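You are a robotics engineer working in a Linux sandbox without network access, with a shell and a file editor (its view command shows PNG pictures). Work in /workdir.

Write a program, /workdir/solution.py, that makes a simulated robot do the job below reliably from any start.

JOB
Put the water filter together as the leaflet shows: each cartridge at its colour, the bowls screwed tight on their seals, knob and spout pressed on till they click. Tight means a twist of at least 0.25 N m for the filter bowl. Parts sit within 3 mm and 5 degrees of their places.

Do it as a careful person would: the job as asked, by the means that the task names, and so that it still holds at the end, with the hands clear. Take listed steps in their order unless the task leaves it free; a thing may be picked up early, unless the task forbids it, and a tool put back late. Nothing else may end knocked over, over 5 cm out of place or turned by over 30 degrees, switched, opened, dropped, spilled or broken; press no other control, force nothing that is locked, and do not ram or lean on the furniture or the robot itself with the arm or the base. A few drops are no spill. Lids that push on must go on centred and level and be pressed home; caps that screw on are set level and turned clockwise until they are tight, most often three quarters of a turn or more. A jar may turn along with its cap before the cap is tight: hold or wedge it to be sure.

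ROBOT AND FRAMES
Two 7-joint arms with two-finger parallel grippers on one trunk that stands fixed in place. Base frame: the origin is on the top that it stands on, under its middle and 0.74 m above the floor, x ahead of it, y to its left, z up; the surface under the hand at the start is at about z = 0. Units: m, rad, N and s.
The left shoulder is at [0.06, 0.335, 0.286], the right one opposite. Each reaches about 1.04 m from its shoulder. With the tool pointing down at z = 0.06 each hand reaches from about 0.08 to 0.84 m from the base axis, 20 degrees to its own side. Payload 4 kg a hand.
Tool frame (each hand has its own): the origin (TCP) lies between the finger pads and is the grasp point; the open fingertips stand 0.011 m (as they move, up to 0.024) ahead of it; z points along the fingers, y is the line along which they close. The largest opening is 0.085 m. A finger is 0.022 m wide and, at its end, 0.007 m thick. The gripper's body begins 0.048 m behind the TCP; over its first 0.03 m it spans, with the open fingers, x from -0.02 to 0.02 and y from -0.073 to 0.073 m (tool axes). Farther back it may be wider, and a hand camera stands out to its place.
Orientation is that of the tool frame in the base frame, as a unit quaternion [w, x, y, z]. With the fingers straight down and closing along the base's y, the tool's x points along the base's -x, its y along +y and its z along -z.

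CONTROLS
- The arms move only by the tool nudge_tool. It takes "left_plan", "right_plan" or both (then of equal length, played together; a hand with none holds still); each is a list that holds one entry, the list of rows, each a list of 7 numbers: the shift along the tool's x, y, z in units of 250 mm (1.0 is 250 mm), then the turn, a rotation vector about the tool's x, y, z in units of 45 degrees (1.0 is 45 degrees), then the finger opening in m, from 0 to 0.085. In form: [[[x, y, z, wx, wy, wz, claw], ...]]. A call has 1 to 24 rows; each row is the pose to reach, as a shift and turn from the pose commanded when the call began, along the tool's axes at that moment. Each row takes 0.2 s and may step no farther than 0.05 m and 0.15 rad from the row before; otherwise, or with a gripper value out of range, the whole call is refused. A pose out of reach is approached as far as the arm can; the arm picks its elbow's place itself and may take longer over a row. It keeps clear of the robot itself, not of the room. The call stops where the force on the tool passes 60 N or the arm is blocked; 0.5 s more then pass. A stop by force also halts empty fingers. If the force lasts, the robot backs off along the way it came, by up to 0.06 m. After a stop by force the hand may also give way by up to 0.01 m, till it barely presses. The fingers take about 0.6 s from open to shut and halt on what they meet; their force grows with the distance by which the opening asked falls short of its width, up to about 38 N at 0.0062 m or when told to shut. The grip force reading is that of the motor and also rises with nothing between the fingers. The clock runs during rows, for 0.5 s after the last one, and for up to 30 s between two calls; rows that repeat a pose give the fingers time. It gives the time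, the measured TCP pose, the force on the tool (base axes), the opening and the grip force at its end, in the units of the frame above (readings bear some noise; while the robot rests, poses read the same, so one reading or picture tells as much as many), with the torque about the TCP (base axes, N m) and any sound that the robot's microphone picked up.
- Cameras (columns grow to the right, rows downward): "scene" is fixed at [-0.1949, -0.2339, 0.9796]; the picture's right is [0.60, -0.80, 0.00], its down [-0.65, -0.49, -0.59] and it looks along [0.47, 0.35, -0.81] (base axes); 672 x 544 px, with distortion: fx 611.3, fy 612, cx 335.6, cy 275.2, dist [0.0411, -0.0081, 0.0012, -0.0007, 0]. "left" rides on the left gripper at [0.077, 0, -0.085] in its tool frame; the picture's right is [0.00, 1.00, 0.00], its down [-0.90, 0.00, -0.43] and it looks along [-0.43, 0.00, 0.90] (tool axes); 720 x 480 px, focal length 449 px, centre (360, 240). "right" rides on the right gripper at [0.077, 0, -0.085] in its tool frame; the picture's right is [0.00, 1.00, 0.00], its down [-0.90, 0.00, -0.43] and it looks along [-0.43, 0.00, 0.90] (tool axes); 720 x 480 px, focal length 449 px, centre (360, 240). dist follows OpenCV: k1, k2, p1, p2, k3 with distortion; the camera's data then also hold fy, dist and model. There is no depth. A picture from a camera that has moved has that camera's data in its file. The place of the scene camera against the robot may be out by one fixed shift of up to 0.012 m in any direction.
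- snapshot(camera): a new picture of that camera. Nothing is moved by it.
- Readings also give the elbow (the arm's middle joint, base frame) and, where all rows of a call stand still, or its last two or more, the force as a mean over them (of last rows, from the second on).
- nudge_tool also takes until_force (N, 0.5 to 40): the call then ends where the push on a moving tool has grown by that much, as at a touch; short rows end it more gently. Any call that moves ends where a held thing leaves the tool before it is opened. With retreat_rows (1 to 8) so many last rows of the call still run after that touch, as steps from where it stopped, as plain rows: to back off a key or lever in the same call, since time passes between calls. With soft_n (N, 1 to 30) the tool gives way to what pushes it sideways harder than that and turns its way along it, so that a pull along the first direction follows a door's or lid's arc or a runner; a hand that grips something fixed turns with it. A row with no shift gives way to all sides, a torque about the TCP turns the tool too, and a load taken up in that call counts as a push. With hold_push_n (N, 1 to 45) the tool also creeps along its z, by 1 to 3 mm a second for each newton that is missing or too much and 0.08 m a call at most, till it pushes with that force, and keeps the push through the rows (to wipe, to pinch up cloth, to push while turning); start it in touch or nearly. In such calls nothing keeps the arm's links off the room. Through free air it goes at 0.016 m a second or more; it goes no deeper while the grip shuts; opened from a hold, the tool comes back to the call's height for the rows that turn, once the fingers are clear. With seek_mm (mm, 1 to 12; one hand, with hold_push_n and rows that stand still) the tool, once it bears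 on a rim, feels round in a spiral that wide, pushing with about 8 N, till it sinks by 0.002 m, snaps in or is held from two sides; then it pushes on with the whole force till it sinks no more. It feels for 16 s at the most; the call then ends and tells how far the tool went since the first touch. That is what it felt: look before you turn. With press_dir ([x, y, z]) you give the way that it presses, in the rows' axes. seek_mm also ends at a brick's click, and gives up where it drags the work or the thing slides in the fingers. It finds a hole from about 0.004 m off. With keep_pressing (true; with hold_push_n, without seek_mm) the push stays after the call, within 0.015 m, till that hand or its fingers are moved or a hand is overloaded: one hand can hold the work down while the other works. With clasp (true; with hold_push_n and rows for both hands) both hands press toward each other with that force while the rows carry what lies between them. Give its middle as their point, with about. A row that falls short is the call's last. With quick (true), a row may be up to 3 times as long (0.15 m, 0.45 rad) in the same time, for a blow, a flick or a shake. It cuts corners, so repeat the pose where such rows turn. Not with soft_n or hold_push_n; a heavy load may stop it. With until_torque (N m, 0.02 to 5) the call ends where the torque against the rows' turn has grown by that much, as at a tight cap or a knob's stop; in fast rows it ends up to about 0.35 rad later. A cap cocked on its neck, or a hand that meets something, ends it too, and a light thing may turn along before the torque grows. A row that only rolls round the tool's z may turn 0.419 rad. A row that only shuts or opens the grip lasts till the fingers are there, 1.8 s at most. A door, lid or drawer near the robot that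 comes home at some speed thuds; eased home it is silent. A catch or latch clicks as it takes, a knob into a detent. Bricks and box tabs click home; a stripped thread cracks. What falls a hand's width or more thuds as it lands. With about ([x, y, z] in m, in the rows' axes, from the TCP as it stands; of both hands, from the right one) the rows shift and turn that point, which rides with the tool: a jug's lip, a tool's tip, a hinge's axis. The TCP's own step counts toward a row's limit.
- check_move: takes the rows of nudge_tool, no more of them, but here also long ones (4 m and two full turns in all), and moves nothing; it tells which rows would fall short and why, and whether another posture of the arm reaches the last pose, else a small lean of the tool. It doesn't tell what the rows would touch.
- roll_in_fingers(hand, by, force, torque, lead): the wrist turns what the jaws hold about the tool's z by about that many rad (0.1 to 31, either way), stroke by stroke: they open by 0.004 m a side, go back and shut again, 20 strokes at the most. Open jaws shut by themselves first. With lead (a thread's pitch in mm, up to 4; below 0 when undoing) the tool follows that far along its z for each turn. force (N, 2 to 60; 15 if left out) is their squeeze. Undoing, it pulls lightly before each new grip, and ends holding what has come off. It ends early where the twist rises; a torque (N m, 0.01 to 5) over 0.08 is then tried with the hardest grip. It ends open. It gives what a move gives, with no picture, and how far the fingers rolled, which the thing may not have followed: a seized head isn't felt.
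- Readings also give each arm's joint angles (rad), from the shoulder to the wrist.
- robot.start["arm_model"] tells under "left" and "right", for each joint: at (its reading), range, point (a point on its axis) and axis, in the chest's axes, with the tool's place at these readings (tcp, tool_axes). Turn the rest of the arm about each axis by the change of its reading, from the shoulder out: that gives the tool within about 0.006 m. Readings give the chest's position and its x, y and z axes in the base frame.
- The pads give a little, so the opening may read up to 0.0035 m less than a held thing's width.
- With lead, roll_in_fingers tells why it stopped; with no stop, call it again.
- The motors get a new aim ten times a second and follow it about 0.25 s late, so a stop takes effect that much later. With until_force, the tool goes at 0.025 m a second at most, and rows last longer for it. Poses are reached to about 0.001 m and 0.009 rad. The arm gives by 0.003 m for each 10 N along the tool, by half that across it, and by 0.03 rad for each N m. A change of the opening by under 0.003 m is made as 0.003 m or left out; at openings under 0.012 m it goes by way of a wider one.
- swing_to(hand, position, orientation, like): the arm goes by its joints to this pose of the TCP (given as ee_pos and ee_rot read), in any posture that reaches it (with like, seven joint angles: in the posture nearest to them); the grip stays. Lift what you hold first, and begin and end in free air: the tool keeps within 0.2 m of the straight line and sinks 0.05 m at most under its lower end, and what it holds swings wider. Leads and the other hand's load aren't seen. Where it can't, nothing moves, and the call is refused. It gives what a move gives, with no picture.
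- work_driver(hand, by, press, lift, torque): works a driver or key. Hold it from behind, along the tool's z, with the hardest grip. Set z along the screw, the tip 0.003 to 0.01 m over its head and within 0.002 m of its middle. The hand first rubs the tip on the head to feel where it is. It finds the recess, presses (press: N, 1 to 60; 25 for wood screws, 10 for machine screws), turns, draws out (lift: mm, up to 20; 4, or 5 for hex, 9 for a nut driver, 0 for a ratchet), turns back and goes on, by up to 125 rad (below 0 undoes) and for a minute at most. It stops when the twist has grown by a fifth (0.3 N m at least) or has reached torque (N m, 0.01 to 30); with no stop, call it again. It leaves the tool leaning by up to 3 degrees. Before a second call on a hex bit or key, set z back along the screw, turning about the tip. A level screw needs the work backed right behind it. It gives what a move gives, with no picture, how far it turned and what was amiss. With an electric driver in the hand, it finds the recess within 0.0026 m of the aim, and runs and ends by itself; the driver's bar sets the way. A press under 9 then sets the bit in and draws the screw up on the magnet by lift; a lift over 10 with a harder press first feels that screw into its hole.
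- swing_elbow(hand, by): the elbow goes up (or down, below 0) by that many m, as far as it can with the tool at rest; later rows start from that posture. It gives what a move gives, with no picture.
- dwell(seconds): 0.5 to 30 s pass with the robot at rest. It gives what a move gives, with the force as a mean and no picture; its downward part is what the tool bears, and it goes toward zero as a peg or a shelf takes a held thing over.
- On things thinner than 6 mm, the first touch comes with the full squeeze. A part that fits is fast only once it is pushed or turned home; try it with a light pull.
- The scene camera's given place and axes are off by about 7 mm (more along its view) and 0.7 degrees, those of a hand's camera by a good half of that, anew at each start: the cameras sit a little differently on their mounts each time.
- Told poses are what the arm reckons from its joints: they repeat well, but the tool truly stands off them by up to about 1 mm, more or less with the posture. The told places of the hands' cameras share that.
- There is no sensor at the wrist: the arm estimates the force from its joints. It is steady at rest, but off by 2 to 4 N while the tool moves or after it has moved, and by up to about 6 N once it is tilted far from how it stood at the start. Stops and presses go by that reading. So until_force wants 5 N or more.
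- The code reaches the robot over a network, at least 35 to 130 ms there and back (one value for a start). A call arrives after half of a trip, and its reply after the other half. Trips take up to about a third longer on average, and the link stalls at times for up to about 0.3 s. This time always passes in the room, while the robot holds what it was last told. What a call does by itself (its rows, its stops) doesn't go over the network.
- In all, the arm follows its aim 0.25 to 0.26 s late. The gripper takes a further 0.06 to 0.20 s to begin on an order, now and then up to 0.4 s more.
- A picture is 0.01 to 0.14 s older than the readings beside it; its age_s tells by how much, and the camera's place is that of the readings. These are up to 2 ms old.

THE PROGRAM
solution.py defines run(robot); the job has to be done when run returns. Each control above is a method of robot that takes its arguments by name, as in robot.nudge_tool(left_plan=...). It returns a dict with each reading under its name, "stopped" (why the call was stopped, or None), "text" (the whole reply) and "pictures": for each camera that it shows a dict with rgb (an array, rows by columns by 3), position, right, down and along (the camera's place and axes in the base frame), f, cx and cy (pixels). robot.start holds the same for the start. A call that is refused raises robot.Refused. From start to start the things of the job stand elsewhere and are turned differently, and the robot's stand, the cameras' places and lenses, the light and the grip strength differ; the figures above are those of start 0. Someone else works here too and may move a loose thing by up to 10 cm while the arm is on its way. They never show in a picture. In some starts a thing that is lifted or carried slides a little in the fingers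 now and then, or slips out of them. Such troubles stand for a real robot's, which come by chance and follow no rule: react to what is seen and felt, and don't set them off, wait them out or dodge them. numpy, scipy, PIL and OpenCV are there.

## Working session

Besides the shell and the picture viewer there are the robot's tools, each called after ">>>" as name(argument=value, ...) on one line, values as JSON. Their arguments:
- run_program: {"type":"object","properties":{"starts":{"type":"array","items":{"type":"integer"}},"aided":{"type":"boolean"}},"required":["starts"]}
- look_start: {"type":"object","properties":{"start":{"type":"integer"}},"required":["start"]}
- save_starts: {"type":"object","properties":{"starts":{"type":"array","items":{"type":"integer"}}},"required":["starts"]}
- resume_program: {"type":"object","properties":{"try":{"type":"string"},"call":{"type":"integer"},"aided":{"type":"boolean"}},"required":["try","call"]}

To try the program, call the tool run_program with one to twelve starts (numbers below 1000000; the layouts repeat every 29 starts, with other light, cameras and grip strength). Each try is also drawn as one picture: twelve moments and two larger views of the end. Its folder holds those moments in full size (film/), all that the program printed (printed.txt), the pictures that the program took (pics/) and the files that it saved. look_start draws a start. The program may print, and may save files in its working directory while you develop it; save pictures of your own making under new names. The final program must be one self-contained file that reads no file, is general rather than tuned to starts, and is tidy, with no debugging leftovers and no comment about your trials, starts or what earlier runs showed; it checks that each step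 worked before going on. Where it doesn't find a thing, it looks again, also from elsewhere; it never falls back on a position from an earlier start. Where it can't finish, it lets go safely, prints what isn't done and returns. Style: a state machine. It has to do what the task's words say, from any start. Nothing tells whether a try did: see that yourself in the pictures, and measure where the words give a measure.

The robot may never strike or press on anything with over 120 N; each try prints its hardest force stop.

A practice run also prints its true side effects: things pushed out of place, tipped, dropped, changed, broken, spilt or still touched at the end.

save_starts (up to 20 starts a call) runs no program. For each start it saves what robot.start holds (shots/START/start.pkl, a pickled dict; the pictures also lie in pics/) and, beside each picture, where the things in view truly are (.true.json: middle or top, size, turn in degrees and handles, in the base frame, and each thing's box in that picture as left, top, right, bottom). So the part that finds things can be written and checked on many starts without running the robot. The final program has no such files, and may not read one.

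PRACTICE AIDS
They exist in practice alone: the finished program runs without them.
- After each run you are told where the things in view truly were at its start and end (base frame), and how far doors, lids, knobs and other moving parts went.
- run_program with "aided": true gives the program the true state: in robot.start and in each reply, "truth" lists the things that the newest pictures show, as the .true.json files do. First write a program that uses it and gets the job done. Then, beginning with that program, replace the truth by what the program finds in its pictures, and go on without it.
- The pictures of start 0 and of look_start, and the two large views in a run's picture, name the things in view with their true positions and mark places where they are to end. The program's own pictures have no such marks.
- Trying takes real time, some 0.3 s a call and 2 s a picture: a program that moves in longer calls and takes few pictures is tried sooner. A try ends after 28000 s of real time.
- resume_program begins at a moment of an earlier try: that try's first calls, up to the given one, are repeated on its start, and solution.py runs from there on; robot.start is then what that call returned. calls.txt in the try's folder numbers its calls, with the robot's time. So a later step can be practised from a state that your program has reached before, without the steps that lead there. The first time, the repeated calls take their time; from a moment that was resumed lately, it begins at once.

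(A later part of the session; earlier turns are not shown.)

```bash
cd /workdir; cat src/60_job*
```

```text
# ---------------------------------------------------------------- the job

SURVEY = [((0.38, 0.28, 0.62), (0.32, 0.34, 0.0)), ((0.36, 0.08, 0.58), (0.3, 0.0, 0.0)),
          ((0.5, 0.2, 0.62), (0.62, 0.12, 0.0)), ((0.45, 0.27, 0.6), (0.6, 0.45, 0.0))]
RESTS = [(1.4, 0.48), (0.7, 0.52), (0.0, 0.5), (-0.1, 0.5), (-0.2, 0.5), (-0.35, 0.52)]
FAR_LOOKS = [(0.04, 0.36, 0.1), (0.06, 0.36, 0.35)]
NEAR_LOOKS = [(0.15, 0.15, 0.35), (0.15, 0.15, 0.35), (0.0, 0.17, 0.35), (-0.05, 0.17, 0.6)]
TIGHT = 0.55
MOST_TRIES = 18


class Step:
    """One line of the leaflet: a kind of part and its place on the head."""

    def __init__(self, name, kind, place):
        self.name, self.kind, self.place = name, kind, place
        self.part, self.done, self.tries, self.clicks = None, False, 0, 0


class Job:
    """A state machine: each state is a method that returns the next one. A setback leads to recover."""

    def __init__(self, robot):
        self.rig = Rig(robot)
        self.arms = list(self.rig.arms.values())
        self.scene = Scene(self.rig)
        self.views, self.head_views, self.heads, self.steps, self.unseen = [], {}, {}, [], None
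        self.rough = list(self.arms)
        self.step = self.move = None
        self.setbacks = 0

    def run(self):
        state = self.survey
        while state:
            try:
                state = state()
            except Setback as setback:
                print(f"Setback in {state.__name__}: {setback}.")
                self.setbacks += 1
                if self.step:
                    self.step.part.troubles += 1
                if isinstance(setback, Slip):
                    self.dropped()
                state = self.recover if self.setbacks < 60 else self.finish

    def dropped(self):
        """A part that has slipped out over its place may have fallen into it; any other is lost."""
        part, move = self.step.part, self.move
        held = move.arm.tool @ inverse(move.grasp)
        self.scene.lose(part, carry(held, part.kind.middle) * [1, 1, 0])
        if self.on_head(held) and self.on_head(move.target) and part.kind is not SPOUT:
            part.frame, part.seated = move.target, True

    # ------------------------------------------------------------ getting about

    def park(self, arm):
        """Puts an arm up and out of the other's way."""
        solids, outward = self.scene.solids(), np.sign(arm.chain.shoulder[1])
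        for bearing, height in RESTS:
            foot = pose(arm.chain.shoulder * [1, 1, 0], spin(outward * bearing))
            rest = foot @ pose([0.32, 0.0, height], spin(np.pi) @ DOWNWARD)
            if not arm.parked and arm.hand_gap(rest, solids) > 0.02:
                arm.parked = arm.travel(rest, solids)
        if not arm.parked:
            raise Setback(f"the {arm.name} arm finds no way to a resting place")

    def go(self, arm, goal, without=None):
        self.park(arm.other)
        if not arm.travel(goal, self.scene.solids(without)):
            raise Setback(f"the {arm.name} hand has no clear way")

    def look(self, arms, target, distance, slant_wanted, earlier=(), variety=0.0):
        """A picture of a point by the first arm that can take one, from another side than the earlier ones.

        What the other hand holds is seen from its side, along the line on which the fingers close.
        """
        solids, holders = self.scene.solids(), [arm for arm in self.arms if len(arm.load)]
        cameras, slants, spans = viewpoints(target, distance)
        wish = 2 * np.abs(slants - slant_wanted) + 2 * (spans / distance - 1)
        sights = unit(origin(cameras) - target)
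        if earlier:
            aside = [np.arccos(np.clip(sights @ unit(origin(view.camera) - target), -1, 1)) for view in earlier]
            turned = [apart(cameras, view.camera)[1] for view in earlier]
            wish += 4 * ramp(np.min(aside, axis=0), 0.5, 0.0) + variety * ramp(np.min(turned, axis=0), 1.2, 0.0)
        for holder in holders:
            solids = solids + holder.chain.solids(holder.joints)
            wish += 5 * (1 - np.abs(sights @ axis(holder.tool, 1)))
        hiding = [solid for solid in solids + MAST if solid.distance(target) > 0.012 and solid.bound < 0.5]
        lines = target + sights[:, None] * np.linspace(0.04, distance, 8)[:, None]
        wish += 4 * ramp(clearance(lines, 0.0, hiding), 0.03, 0.0)
        tools = cameras @ inverse(CAMERA_MOUNT)
        for arm in arms:
            strain, postures = arm.strain(tools[:, None], solids, FULL_OPENING, margin=0.02 + 0.02 * len(holders))
            cost = wish + strain + 0.2 * np.abs(postures - arm.joints).sum(axis=1)
            for i in np.argsort(cost)[:min(6, np.isfinite(cost).sum())]:
                if not holders:
                    self.park(arm.other)
                arm.opening = FULL_OPENING
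                if arm.travel(tools[i], solids):
                    return arm.snapshot()
        raise Setback("no camera can be brought to see the place")

    def handiest(self, *points):
        """The arms, the one that reaches the points more easily first."""
        def cost(arm):
            stretch = max(abs(norm((point - arm.chain.shoulder)[:2]) - 0.36) for point in points)
            return stretch + 0.06 * arm.parked + 0.3 * self.rig.whim * self.rig.chance.random()

        return sorted(self.arms, key=cost)

    def withdraw(self, arm, height):
        """Lifts a hand straight up, or else back along its fingers."""
        if arm.tool[2, 3] < height:
            solids, rise = self.scene.solids(self.step and self.step.part), height - arm.tool[2, 3]
            for goal in (raised(arm.tool, rise), backed(arm.tool, min(rise, 0.08))):
                path = between(arm.tool, goal, np.linspace(0.0, 1.0, 6))
                gaps = arm.hand_gap(path, solids)
                if gaps.min() > min(gaps[0], 0.004) - 0.002 and arm.passable(path):
                    arm.slide(goal)
                    return

    def spot(self, arm, height=0.0):
        """The present step's place on the head, as this arm measures it."""
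        return self.heads[arm] @ pose(self.step.place + height * UP)

    # ------------------------------------------------------------ states that take stock

    def survey(self):
        """Pictures from high up, until they show the head and the leaflet."""
        scene, arms = self.scene, sorted(self.arms, key=lambda arm: -abs(arm.tool[1, 3]))
        scene.head = scene.leaflet = None
        for number, stop in enumerate(SURVEY):
            for arm in arms:
                side = [1, np.sign(arm.chain.shoulder[1]), 1]
                if number:
                    arm.other.travel(camera_over(*(np.array(SURVEY[0]) * side * [1, -1, 1])), scene.solids())
                if arm.travel(camera_over(*(np.array(stop) * side)), scene.solids()):
                    self.views.append(arm.snapshot())
                if number and (head := find_head(self.views)) is not None:
                    scene.head, scene.leaflet = head, find_leaflet(self.views, head)
                    if scene.leaflet is not None:
                        return self.take_stock
        raise Setback("the head and the leaflet were not both found")

    def calibrate(self, arm, stops):
        """A hand looks at the head from several sides, which tells where the head is and how the camera sits."""
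        views = self.head_views.setdefault(arm, [])
        for x, distance, tilt in stops:
            try:
                views.append(self.look([arm], carry(self.scene.head, [x, 0.0, 0.05]), distance, tilt, views, 3.0))
            except Setback as setback:
                print(f"The {arm.name} hand leaves out a look at the head: {setback}.")
        if len(views) < 2:
            raise Setback(f"the {arm.name} camera can't be brought to see the head")
        head = self.heads.get(arm, fit(views[:1], HEAD_STAGES, self.scene.head, FLAT_PLAY)[0])
        for _ in range(2):
            head, share = fit(views, HEAD_STAGES, pose(origin(head) * [1, 1, 0], head[:3, :3]),
                              [0.01, 0.01, 0.0002, 0.0, 0.0, 0.03], calibrate=True)
        if share < 0.65:
            views.clear()
            raise Setback(f"the {arm.name} camera's pictures of the head don't agree")
        self.heads[arm] = self.scene.head = head
        return views

    def take_stock(self):
        """Reads the necks' colours, lists the steps, and notes the parts that the pictures so far show."""
        for arm in self.handiest(origin(self.scene.head)):
            self.views += self.calibrate(arm, FAR_LOOKS)
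        colours = neck_colours(self.views, self.scene.head)
        if colours is None:
            raise Setback("the necks' colours can't be told")
        necks = sorted(colours, key=lambda colour: -norm(carry(self.scene.head, colours[colour])))
        self.steps = [Step(f"{kind.name} at the {colour} neck", kind, colours[colour])
                      for kinds in ([SEAL] * 3, [CARTRIDGES[colour] for colour in necks], [BOWL] * 3)
                      for kind, colour in zip(kinds, necks)]
        self.steps += [Step("knob", KNOB, STEM), Step("spout", SPOUT, SOCKET)]
        self.scene.update(self.views)
        self.unseen = self.scene.cells()
        for view in self.views:
            self.unseen = self.unseen[~view.shows(self.unseen, 0.06)]
        self.views.clear()
        return self.search

    def search(self):
        """Looks for the lost parts: from two sides where there is a hint of one, else all over the table."""
        scene = self.scene
        last = max(scene.hints, key=lambda hint: hint[0], default=(0.0, None, origin(scene.head)))[2]
        for number, tilt in enumerate((0.15, 0.5, 0.3)):
            if number == 1:
                scene.doubt()
            self.rig.whim = float(number)
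            unseen, self.unseen, visited = scene.cells() if self.unseen is None else self.unseen, None, []
            while scene.lost() and len(unseen):
                wanted = [part.kind for part in scene.lost()]
                hints = [(merit, place) for merit, kind, place in scene.hints
                         if kind in wanted and all(norm(place - other) > 0.05 for other in visited)]
                if hints:
                    target, looks = max(hints, key=lambda hint: hint[0])[1], [(0.32, tilt), (0.32, 0.6)]
                    visited.append(target)
                else:
                    company = (norm(unseen[:, None] - unseen) < 0.15).sum(axis=1)
                    target, looks = unseen[np.argmax(company - 45 * norm(unseen - last))], [(0.4, tilt)]
                    looks += [(0.4, 0.7 - tilt)] * (number > 0)
                unseen, views = unseen[norm(unseen - target) > 0.08], []
                with contextlib.suppress(Setback):
                    for distance, slant_wanted in looks:
                        views.append(self.look(self.handiest(target), target, distance, slant_wanted, views))
                        unseen = unseen[~views[-1].shows(unseen, 0.06)]
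                if views:
                    scene.update(views, SURE - 0.05 * number)
        self.rig.whim = 0.0
        return self.finish if scene.lost() else self.choose

    def look_closer(self):
        """Once all that stands on the table is known, a hand can go near the head and measure finely."""
        arm = min(self.rough, key=lambda arm: arm.parked)
        self.calibrate(arm, NEAR_LOOKS).clear()
        self.rough.remove(arm)
        return self.choose

    def choose(self):
        """Takes up the first step that is not done, with the nearest loose part of its kind."""
        if self.scene.lost():
            return self.search
        self.scene.hints.clear()
        if self.rough:
            return self.look_closer
        step = next((step for step in self.steps if not step.done), None)
        if step is None or step.tries >= MOST_TRIES:
            return self.finish
        self.step, self.rig.whim = step, min(0.5 * max(step.tries - 1, 0), 2.0)
        step.tries += 1
        if step.part and step.part.seated:
            return self.check
        place = carry(self.scene.head, step.place)
        step.part = min((part for part in self.scene.parts if part.kind is step.kind and not part.seated),
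                        key=lambda part: norm(part.middle - place) + 0.3 * part.troubles - 0.7 * (part is step.part))
        return self.examine

    def examine(self):
        """Measures the part from two sides, or from more while the pictures leave a doubt."""
        scene, part, kind = self.scene, self.step.part, self.step.kind
        arms, views, place = self.handiest(part.middle, carry(scene.head, self.step.place)), [], part.middle
        for tilt in (0.2, 0.6, 0.7, 0.45):
            views.append(self.look(arms, part.middle, 0.24 + kind.length / 2, tilt, views))
            scene.update(views[-1:])
            if scene.lost() or norm(part.middle - place) > 0.025:
                return self.choose
            if len(views) > 1:
                if kind in (SEAL, SPOUT):
                    scene.follow_board(views)
                merit, frame, sure = measure(views, kind, part.frame, scene.clutter(part))
                part.frame = scene.borne(frame) if kind is SEAL else frame
                if sure and merit > SURE:
                    break
        if merit < LIKELY:
            scene.lose(part)
            raise Setback(f"the pictures of the {kind.name} don't agree")
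        return self.judge_seal if kind is SEAL else self.plan

    def judge_seal(self):
        """A seal lies round its boss, or free, or it has fallen round a neck, whose seal it then becomes."""
        part = self.step.part
        for step in self.steps:
            offset = carry(inverse(self.scene.head), origin(part.frame)) - step.place
            if step.kind is SEAL and not step.done and norm(offset[:2]) < 0.021:
                self.step.part = None
                self.step, step.part, part.seated = step, part, offset[2] < DECK + 0.003
                return self.check if part.seated else self.shove if norm(offset[:2]) > 0.004 else self.plan
        return self.loosen if self.scene.on_boss(part.frame) else self.plan

    # ------------------------------------------------------------ states that move a part

    def approach(self, arm, frame, grasp, opening, deeper=0.0):
        """Brings the open fingers round a part, after a last look at it; returns its frame."""
        part, kind = self.step.part, self.step.kind
        arm.opening = opening
        self.go(arm, backed(frame @ grasp, APPROACH[-1]))
        view, clutter = arm.snapshot(), self.scene.clutter(part)
        if in_sight(view, kind, frame, clutter) > 0.35:
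            if (offset := offset_from(view, kind, frame, clutter)) is None:
                raise Setback(f"the {kind.name} is not where it was")
            frame = part.frame = shifted(frame, offset)
        arm.settle(backed(frame @ grasp, APPROACH[-1] - 0.01))
        if arm.feel(backed(frame @ grasp, -deeper)) > 0.004 + deeper:
< truncated lines 286-389 >
...rn self.choose

    def has_way(self, move, solids):
        """Whether the hand would get to the part, and on with it."""
        arm, kind = move.arm, self.step.kind
        grasp, opening = move.source @ move.grasp, arm.opening
        arm.opening = HANDLING[kind].opening
        able = arm.has_way(arm.tool, backed(grasp, APPROACH[-1]), solids + kind.solids(move.source))
        arm.load = held_balls(kind, move.grasp)
        able = able and arm.has_way(raised(grasp, move.lift), raised(move.target @ move.grasp, move.drop), solids)
        arm.opening, arm.load = opening, NO_LOAD
        return able

    def holds(self, arm):
        return np.abs(arm.width - HANDLING[self.step.kind].widths).min() < 0.0035

    def grips(self, arm):
        """Shuts the fingers; returns whether they have met the part."""
        arm.grip(HANDLING[self.step.kind].widths[0] - 0.009)
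        return self.holds(arm)

    def pick(self):
        move, kind = self.move, self.step.kind
        arm, handling = move.arm, HANDLING[kind]
        frame = self.approach(arm, move.source, move.grasp, handling.opening, 0.003 * (kind is SEAL))
        if not self.grips(arm):
            raise Setback(f"the fingers closed to {arm.width:.3f} m, which is not the {kind.name}")
        move.grasp = centred(inverse(frame) @ arm.tool, move.grasp)
        arm.load = held_balls(kind, move.grasp)
        lifted, self.step.clicks = raised(arm.tool, move.lift), self.rig.clicks
        if kind is SPOUT and self.scene.in_holder(frame):
            self.draw_out(arm, drawing(frame, 0.03) @ move.grasp)
        arm.arrive(arm.slide(lifted, 0.015), lifted)
        return self.bring

    def draw_out(self, arm, path):
        """Takes the spout out of its holder, and sees that the board stays behind."""
        arm.settle(path[0])
        arm.arrive(arm.play(path, 0.004), path[-1])
        if hangs(arm.snapshot(), self.scene.board, 0.03):
            arm.play(path[::-1], 0.004)
            self.let_go(arm)
            raise Setback("the board came up with the spout")

    def bring(self):
        move, kind, arm = self.move, self.step.kind, self.move.arm
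        if self.on_head(move.target):
            move.target = self.heads[arm] @ inverse(self.scene.head) @ move.target
        self.go(arm, raised(move.target @ move.grasp, move.drop), self.step.part)
        if not self.holds(arm):
            arm.load = NO_LOAD
            raise Slip(f"the {kind.name} is no longer in the fingers")
        return self.lower

    def on_head(self, frame):
        return norm((origin(frame) - carry(self.scene.head, self.step.place))[:2]) < 0.01

    def side_view(self, arm, frame):
        """The other hand's picture of what a hand holds, in the holder's measure of the room; None if there is none."""
        with contextlib.suppress(Setback):
            view = self.look([arm.other], carry(frame, 0.04 * UP), 0.27, 0.85)
            view.move(self.heads[arm] @ inverse(self.heads[arm.other]))
            return view
        return None

    def measure_hold(self, arm, picked, from_aside):
        """The hand's pose in the held part's frame, as the pictures show it."""
        kind, held, views = self.step.kind, arm.tool @ inverse(picked), [arm.snapshot()]
        if from_aside and (view := self.side_view(arm, held)):
            views.append(view)
        seen = inverse(fit_in_hand(views, arm.tool, kind, held, self.move.source @ picked)) @ arm.tool
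        return seen if kind is SEAL else centred(seen, picked)

    def sink(self, arm, goal):
        """Lowers the held part until it bears on something; returns whether that is at the goal's height."""
        kind, height = self.step.kind, arm.feel(raised(goal, -0.012)) - 0.012
        if height > HANDLING[kind].slack and kind in (KNOB, SPOUT) and self.on_head(self.move.target):
            arm.push(10, seek_mm=4)
            height = arm.tool[2, 3] - goal[2, 3]
        return -0.008 < height < HANDLING[kind].slack

    def lower(self):
        """Measures how the part sits in the fingers, lowers it until it rests, and lets go."""
        move, part, kind, arm = self.move, self.step.part, self.step.kind, self.move.arm
        picked = move.grasp
        for number, aside in enumerate((0.0, 0.0, 0.0025, -0.0025)):
            move.grasp = self.measure_hold(arm, picked, kind is SPOUT or number)
            goal = move.target @ move.grasp
            goal = shifted(goal, aside * unit(np.cross(axis(goal, 1), UP)))
            hover = raised(goal, move.drop + 0.01 - HOVER)
            if arm.hand_gap(np.stack([hover, goal]), self.scene.solids(part), load=NO_LOAD).min() < -0.006:
                raise Setback(f"the {kind.name} has slid too far in the fingers")
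            arm.settle(hover)
            if self.sink(arm, goal):
                break
            arm.settle(raised(goal, move.drop))
        else:
            raise Setback(f"the {kind.name} does not go down into its place")
        part.frame, part.seated = move.target, self.on_head(move.target)
        if kind is SPOUT and part.seated:
            ready = apart(move.target, self.spot(arm) @ GOOSENECK)[1] < 0.05 and move.grasp[2, 3] > 0.11
            part.seated = ready and self.press(arm)
        self.let_go(arm)
        if kind is SEAL and self.grips(arm):
            return self.shed
        return self.check if part.seated else self.choose

    def shed(self):
        """A seal can cling to the inner finger. It is then levered off against the table, more steeply each time."""
        arm, part, grasp = self.move.arm, self.step.part, self.move.grasp
        part.seated = False
        for tip in (0.12, 0.2, 0.3, 0.4):
            arm.load, held = held_balls(SEAL, grasp), arm.tool @ inverse(grasp)
            goal = self.over_table(arm, pose(origin(held), spin(heading(axis(held, 0))) @ lean(-tip)))
            if goal is None:
                raise Setback("the seal clings to a finger")
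            arm.settle(raised(goal, 0.003))
            arm.load = NO_LOAD
            arm.grip(HANDLING[SEAL].opening)
            arm.feel(raised(goal, -0.006 - 2 * SEAL.radius * tip))
            self.let_go(arm)
            if not self.grips(arm):
                break
        self.scene.lose(part, origin(goal @ inverse(grasp)))
        return self.choose

    def over_table(self, arm, held):
        """Brings the held part, tilted as in that frame, over a bare place; returns the tool's pose down there."""
        part, kind, solids = self.step.part, self.step.kind, self.scene.solids(self.step.part)
        spots = self.scene.free_spots(part, origin(held), 8)
        for frame, spot in itertools.product(pose(axes=spin([0.0, 1.2, -1.2])) @ held, spots):
            goal = kind.set_on(frame, spot) @ self.move.grasp
            roomy = arm.hand_gap(goal, solids[1:], HANDLING[kind].opening) > 0.008
            if roomy and arm.travel(raised(goal, 0.035), solids):
                return goal
        return None

    def let_go(self, arm):
        arm.load = NO_LOAD
        arm.grip(HANDLING[self.step.kind].opening + 0.005 * (self.step.kind is SEAL))
        arm.slide(backed(arm.tool, APPROACH[-1]), 0.02)

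    # ------------------------------------------------------------ states that make a part fast

    def check(self):
        """Sees that the part sits at its place; one that doesn't is loose again, or lost."""
        step, part, kind = self.step, self.step.part, self.step.kind
        if kind is BOWL:
            return self.screw
        home, views = self.scene.head @ pose(step.place + HANDLING[kind].home * UP) @ GOOSENECK, []
        clutter = self.scene.clutter(part, on_head=True)
        for tilt in (0.3, 0.55):
            arms, distance = self.handiest(origin(home)), 0.21 + kind.length / 2
            views.append(self.look(arms, carry(home, kind.middle), distance, tilt, views))
            home = self.spot(views[-1].arm, HANDLING[kind].home) @ GOOSENECK
            if sits(views[-1], kind, home, clutter):
                part.frame, step.done = home, kind is not KNOB
                return self.snap_on if kind is KNOB else self.choose
        frame, share = max((refit(views, kind, raised(home, rise), 0.007, clutter) for rise in (0.0, 0.01, 0.02)),
                           key=lambda item: item[1])
        self.scene.lose(part, origin(home))
        part.frame = frame if share > 0.5 else None
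        raise Setback(f"the {step.name} does not sit right")

    def over_place(self, height, opening):
        """Brings a hand upright over the step's place, to that height of its TCP; returns the arm and its pose."""
        solids, options = self.scene.solids(), []
        for arm in self.arms:
            tools = self.spot(arm, height) @ SPINS @ pose(axes=DOWNWARD)
            strain, postures = arm.strain(raised(tools[:, None], np.array([0.0, -0.01, 0.03])),
                                          self.scene.solids(self.step.part), opening)
            way = np.abs(postures - arm.joints).sum(axis=1)
            cost = strain + 0.15 * way + 0.2 * np.abs(postures[:, 6]) + 0.6 * arm.parked
            options += [(cost[i], arm, tools[i]) for i in np.flatnonzero(np.isfinite(cost))]
        for _, arm, tool in sorted(options, key=lambda option: option[0])[:8]:
            self.park(arm.other)
            arm.opening = opening
            if arm.travel(raised(tool, 0.03), solids):
                return arm, tool
        raise Setback(f"no hand gets upright over the {self.step.name}")

    def top_at(self, arm, tool, expected):
        """Feels with the shut fingertips for the top of what is at the step's place."""
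        level = self.spot(arm)[2, 3] + fingertip(0.0)
        arm.settle(raised(tool, level + expected + 0.016 - tool[2, 3]))
        arm.grip(0.0)
        arm.feel(raised(tool, level + expected - 0.008 - tool[2, 3]))
        return arm.tool[2, 3] - level

    def screw(self):
        """Turns the bowl down from above until it is tight, and feels that it has gone all the way."""
        step, handling = self.step, HANDLING[BOWL]
        arm, tool = self.over_place(handling.seat[2, 3] + 0.089, handling.opening + 0.006)
        there = arm.feel(tool) < 0.004 and self.grips(arm)
        arm.grip(handling.opening + 0.006)
        if not there:
            self.withdraw(arm, 0.2)
            return self.look_for_bowl
        tight = False
        for _ in range(4):
            reply = arm.command("roll_in_fingers", hand=arm.name, by=12, force=20, torque=TIGHT, lead=3)
            if tight := "twist" in str(reply["stopped"]):
                break
        arm.opening = handling.opening
        arm.slide(raised(arm.tool, 0.045))
        home = handling.home + BOWL.length
        top = self.top_at(arm, pose(origin(tool), spin(heading(-axis(arm.tool, 0))) @ DOWNWARD), home)
        arm.slide(raised(arm.tool, 0.03))
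        if not tight or abs(top - home) > 0.0022:
            print(f"The {step.name} is not tight; its top stands {top - home:.4f} m high.")
            return self.unscrew
        step.part.frame, step.done = self.spot(arm, handling.home), True
        return self.choose

    def look_for_bowl(self):
        """The fingers have missed the bowl; pictures tell whether it stands on its neck at all."""
        part, views = self.step.part, []
        for tilt in (0.3, 0.55):
            views.append(self.look(self.handiest(part.middle), part.middle, 0.26, tilt, views))
        merit, frame = appraise(views, BOWL, part.frame, leaflet_solids(self.scene.leaflet))
        if merit < LIKELY or not self.on_head(frame):
            self.scene.lose(part)
            raise Setback("the bowl is not on its neck")
        raise Setback("the fingers have missed the bowl")

    def unscrew(self):
        """Undoes a bowl that has not gone home, and sets it level on its thread again."""
        handling = HANDLING[BOWL]
        arm, tool = self.over_place(handling.seat[2, 3] + 0.083, handling.opening + 0.006)
        arm.feel(tool)
        arm.command("roll_in_fingers", hand=arm.name, by=-26, force=30, lead=-3)
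        self.grips(arm)
        level = pose([*origin(tool)[:2], arm.tool[2, 3]], spin(heading(-axis(arm.tool, 0))) @ DOWNWARD)
        arm.slide(raised(level, 0.006), 0.004)
        arm.feel(raised(level, -0.012))
        self.let_go(arm)
        return self.choose

    def press(self, arm):
        """Pushes straight down, harder and harder; returns whether the part has clicked home."""
        for force in (12, 18, 24, 30, 37, 45, 45):
            if self.rig.clicks == self.step.clicks:
                arm.push(force)
        if self.rig.clicks == self.step.clicks:
            arm.slide(raised(arm.tool, -0.017), 0.002)
        return self.rig.clicks > self.step.clicks

    def snap_on(self):
        home = HANDLING[KNOB].home + KNOB.length
        arm, tool = self.over_place(home + fingertip(0.0) + 0.012, 0.0)
        if abs(self.top_at(arm, tool, home) - home) > 0.004:
            self.scene.lose(self.step.part)
            raise Setback("the knob is not on its stem")
        self.step.done = self.press(arm)
        arm.slide(raised(arm.tool, 0.04))
        return self.choose

    # ------------------------------------------------------------ states that end something

    def recover(self):
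        """Puts down what is held, gets the hands up, and goes on from what is known."""
        for arm in self.arms:
            if len(arm.load):
                self.put_down(arm)
            elif not arm.parked and self.step:
                arm.grip(max(arm.opening, HANDLING[self.step.kind].opening))
            self.withdraw(arm, 0.2)
        return self.choose if self.steps else self.survey if self.scene.leaflet is None else self.take_stock

    def put_down(self, arm):
        """Sets the held part on a bare place of the table, as it hangs in the hand."""
        part, kind = self.step.part, self.step.kind
        if not part.seated:
            if (goal := self.over_table(arm, arm.tool @ inverse(self.move.grasp))) is not None:
                arm.feel(raised(goal, -0.015))
            self.scene.lose(part, carry(arm.tool @ inverse(self.move.grasp), kind.middle) * [1, 1, 0])
        self.let_go(arm)

    def finish(self):
        """Gets the hands clear and tells what is left."""
        for arm in self.arms:
            try:
                if len(arm.load):
                    self.put_down(arm)
                self.withdraw(arm, 0.2)
                self.park(arm)
            except Setback as setback:
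                print(f"The {arm.name} hand stays where it is: {setback}.")
        undone = [step.name for step in self.steps if not step.done] if self.steps else ["the whole assembly"]
        undone += [f"finding the {part.kind.name}" for part in self.scene.lost() if self.steps]
        print("Not done: " + ", ".join(undone) + "." if undone else "The water filter is put together.")


def run(robot):
    Job(robot).run()
```

```bash
cd /workdir; sed -n 280,395p src/60_job.py
```

```text
        if in_sight(view, kind, frame, clutter) > 0.35:
            if (offset := offset_from(view, kind, frame, clutter)) is None:
                raise Setback(f"the {kind.name} is not where it was")
            frame = part.frame = shifted(frame, offset)
        arm.settle(backed(frame @ grasp, APPROACH[-1] - 0.01))
        if arm.feel(backed(frame @ grasp, -deeper)) > 0.004 + deeper:
            raise Setback(f"the fingers met something on their way to the {kind.name}")
        if self.rig.reading["stopped"]:
            arm.slide(backed(arm.tool, 0.001))
        return frame

    def loosen(self):
        """A seal hugs its boss too closely to be pinched, so it is first rocked half off."""
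        part = self.step.part
        flat = pose(origin(part.frame) * [1, 1, 0] + SHOULDER * UP)
        paths, costs = prying(flat, self.scene.board)
        poses = np.concatenate([backed(paths[:, 0], APPROACH[:0:-1]), paths, raised(paths[:, -1:], 0.04)], axis=1)
        solids, options = self.scene.solids(part), []
        for arm in self.arms:
            strain, postures = arm.strain(poses, solids, 0.07)
            cost = costs + strain + 0.1 * np.abs(postures - arm.joints).sum(axis=1) + 0.4 * arm.parked
            options += [(cost[i], arm, paths[i]) for i in np.flatnonzero(np.isfinite(cost))]
        for _, arm, path in sorted(options, key=lambda option: option[0])[:30]:
            grasp = inverse(flat) @ path[0]
            if (next(self.onto_head(self.scene.borne(path[-1] @ inverse(grasp))), None)
                    and arm.has_way(arm.tool, backed(path[0], APPROACH[-1]), self.scene.solids())):
                break
        else:
            raise Setback("no hand can get at the seal")
        path = self.approach(arm, flat, grasp, 0.07) @ inverse(flat) @ path
        arm.settle(path[0])
        arm.grip(0.063)
        arm.grip(0.055)
        arm.nudge(path[1:])
        arm.grip(0.068)
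        arm.slide(raised(arm.tool, 0.04))
        part.frame = path[-1] @ inverse(grasp)
        return self.examine

    def shove(self):
        """A seal that hangs askew on its neck leaves no room for a pinch, so it is pushed along until it drops."""
        part = self.step.part
        for arm in self.handiest(part.middle):
            paths = shoving(part.frame, origin(self.spot(arm)))
            costs = arm.strain(paths, self.scene.solids(part), 0.0, margin=-0.001)[0]
            for path in paths[np.argsort(costs)[:np.isfinite(costs).sum()]]:
                self.park(arm.other)
                arm.opening = 0.0
                if arm.travel(path[0], self.scene.solids()):
                    arm.settle(raised(path[1], 0.025))
                    if arm.feel(path[1]) < 0.004:
                        arm.play(path[2:4], 0.002)
                    arm.slide(raised(arm.tool, 0.05), 0.015)
                    part.seated = True
                    return self.check
        return self.plan

    def onto_head(self, frame, any_turn=False):
        """The moves that bring the part from a frame to its place; the spout's gooseneck has to end over the knob."""
        step, handling = self.step, HANDLING[self.step.kind]
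        turns = GOOSENECK[None] if step.kind is SPOUT and not any_turn else SPINS
        targets = self.scene.head @ pose(step.place) @ turns @ handling.seat
        drop, dearest = handling.entry + HOVER - handling.seat[2, 3], SHIFTING if any_turn else STANDING
        return moves(self.arms, step.kind, frame, targets, drop, self.scene.solids(step.part), dearest)

    def plan(self):
        """Finds a move onto the head, or one to a place from which there is such a move, or else to any bare place."""
        kind, part, solids = self.step.kind, self.step.part, self.scene.solids(self.step.part)

        def by_the_way():
            if kind is SPOUT:
                yield from itertools.islice(self.onto_head(part.frame, any_turn=True), 6)
            spots = self.scene.free_spots(part, part.middle, 6)
            for spot in spots:
                for frame in shifted(kind.stagings, spot):
                    ways = moves(self.arms, kind, part.frame, alike(kind, frame), 0.05, solids)
                    ways = list(itertools.islice(ways, 2))
                    if ways and next(self.onto_head(frame, any_turn=kind is SPOUT), None):
                        yield from ways
            for spot in spots:
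                frames = SPINS[::2] @ alike(kind, part.frame)[0]
                frames = np.array([kind.set_on(frame, spot + 0.004 * UP) for frame in frames])
                yield from itertools.islice(moves(self.arms, kind, part.frame, frames, 0.05, solids), 3)

        for self.move in itertools.chain(itertools.islice(self.onto_head(part.frame), 12), by_the_way()):
            if self.has_way(self.move, solids):
                return self.pick
        if kind is SEAL or kind is SPOUT and slant(part.frame) < 1.0:
            raise Setback(f"no hand can bring the {kind.name} to its place")
        return self.drag

    def drag(self):
        """A part that lies too tightly for any hold is drawn into the open under the shut fingertips."""
        part, solids = self.step.part, self.scene.solids(self.step.part)
        for shift, arm in itertools.product(self.scene.ways_out(part)[:12], self.handiest(part.middle)):
            paths, costs = dragging(part.kind, part.frame, shift)
            costs += arm.strain(paths, solids, 0.0)[0]
            path = paths[np.argmin(costs)]
            if np.isfinite(costs.min()) and arm.has_way(arm.tool, path[0], self.scene.solids()):
                break
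        else:
            raise Setback(f"no hand can get at the {part.kind.name}")
        arm.opening = 0.0
        self.go(arm, path[0])
        if 0.002 < arm.feel(raised(path[1], -0.012)) < 0.024:
            depth = 0.003 + 0.001 * self.rig.whim
            arm.play(raised(path[1:-1], arm.tool[2, 3] - path[1, 2, 3] - depth), 0.005)
            part.frame = shifted(part.frame, shift)
        arm.slide(raised(arm.tool, 0.05), 0.015)
        return self.choose

    def has_way(self, move, solids):
        """Whether the hand would get to the part, and on with it."""
        arm, kind = move.arm, self.step.kind
        grasp, opening = move.source @ move.grasp, arm.opening
        arm.opening = HANDLING[kind].opening
```

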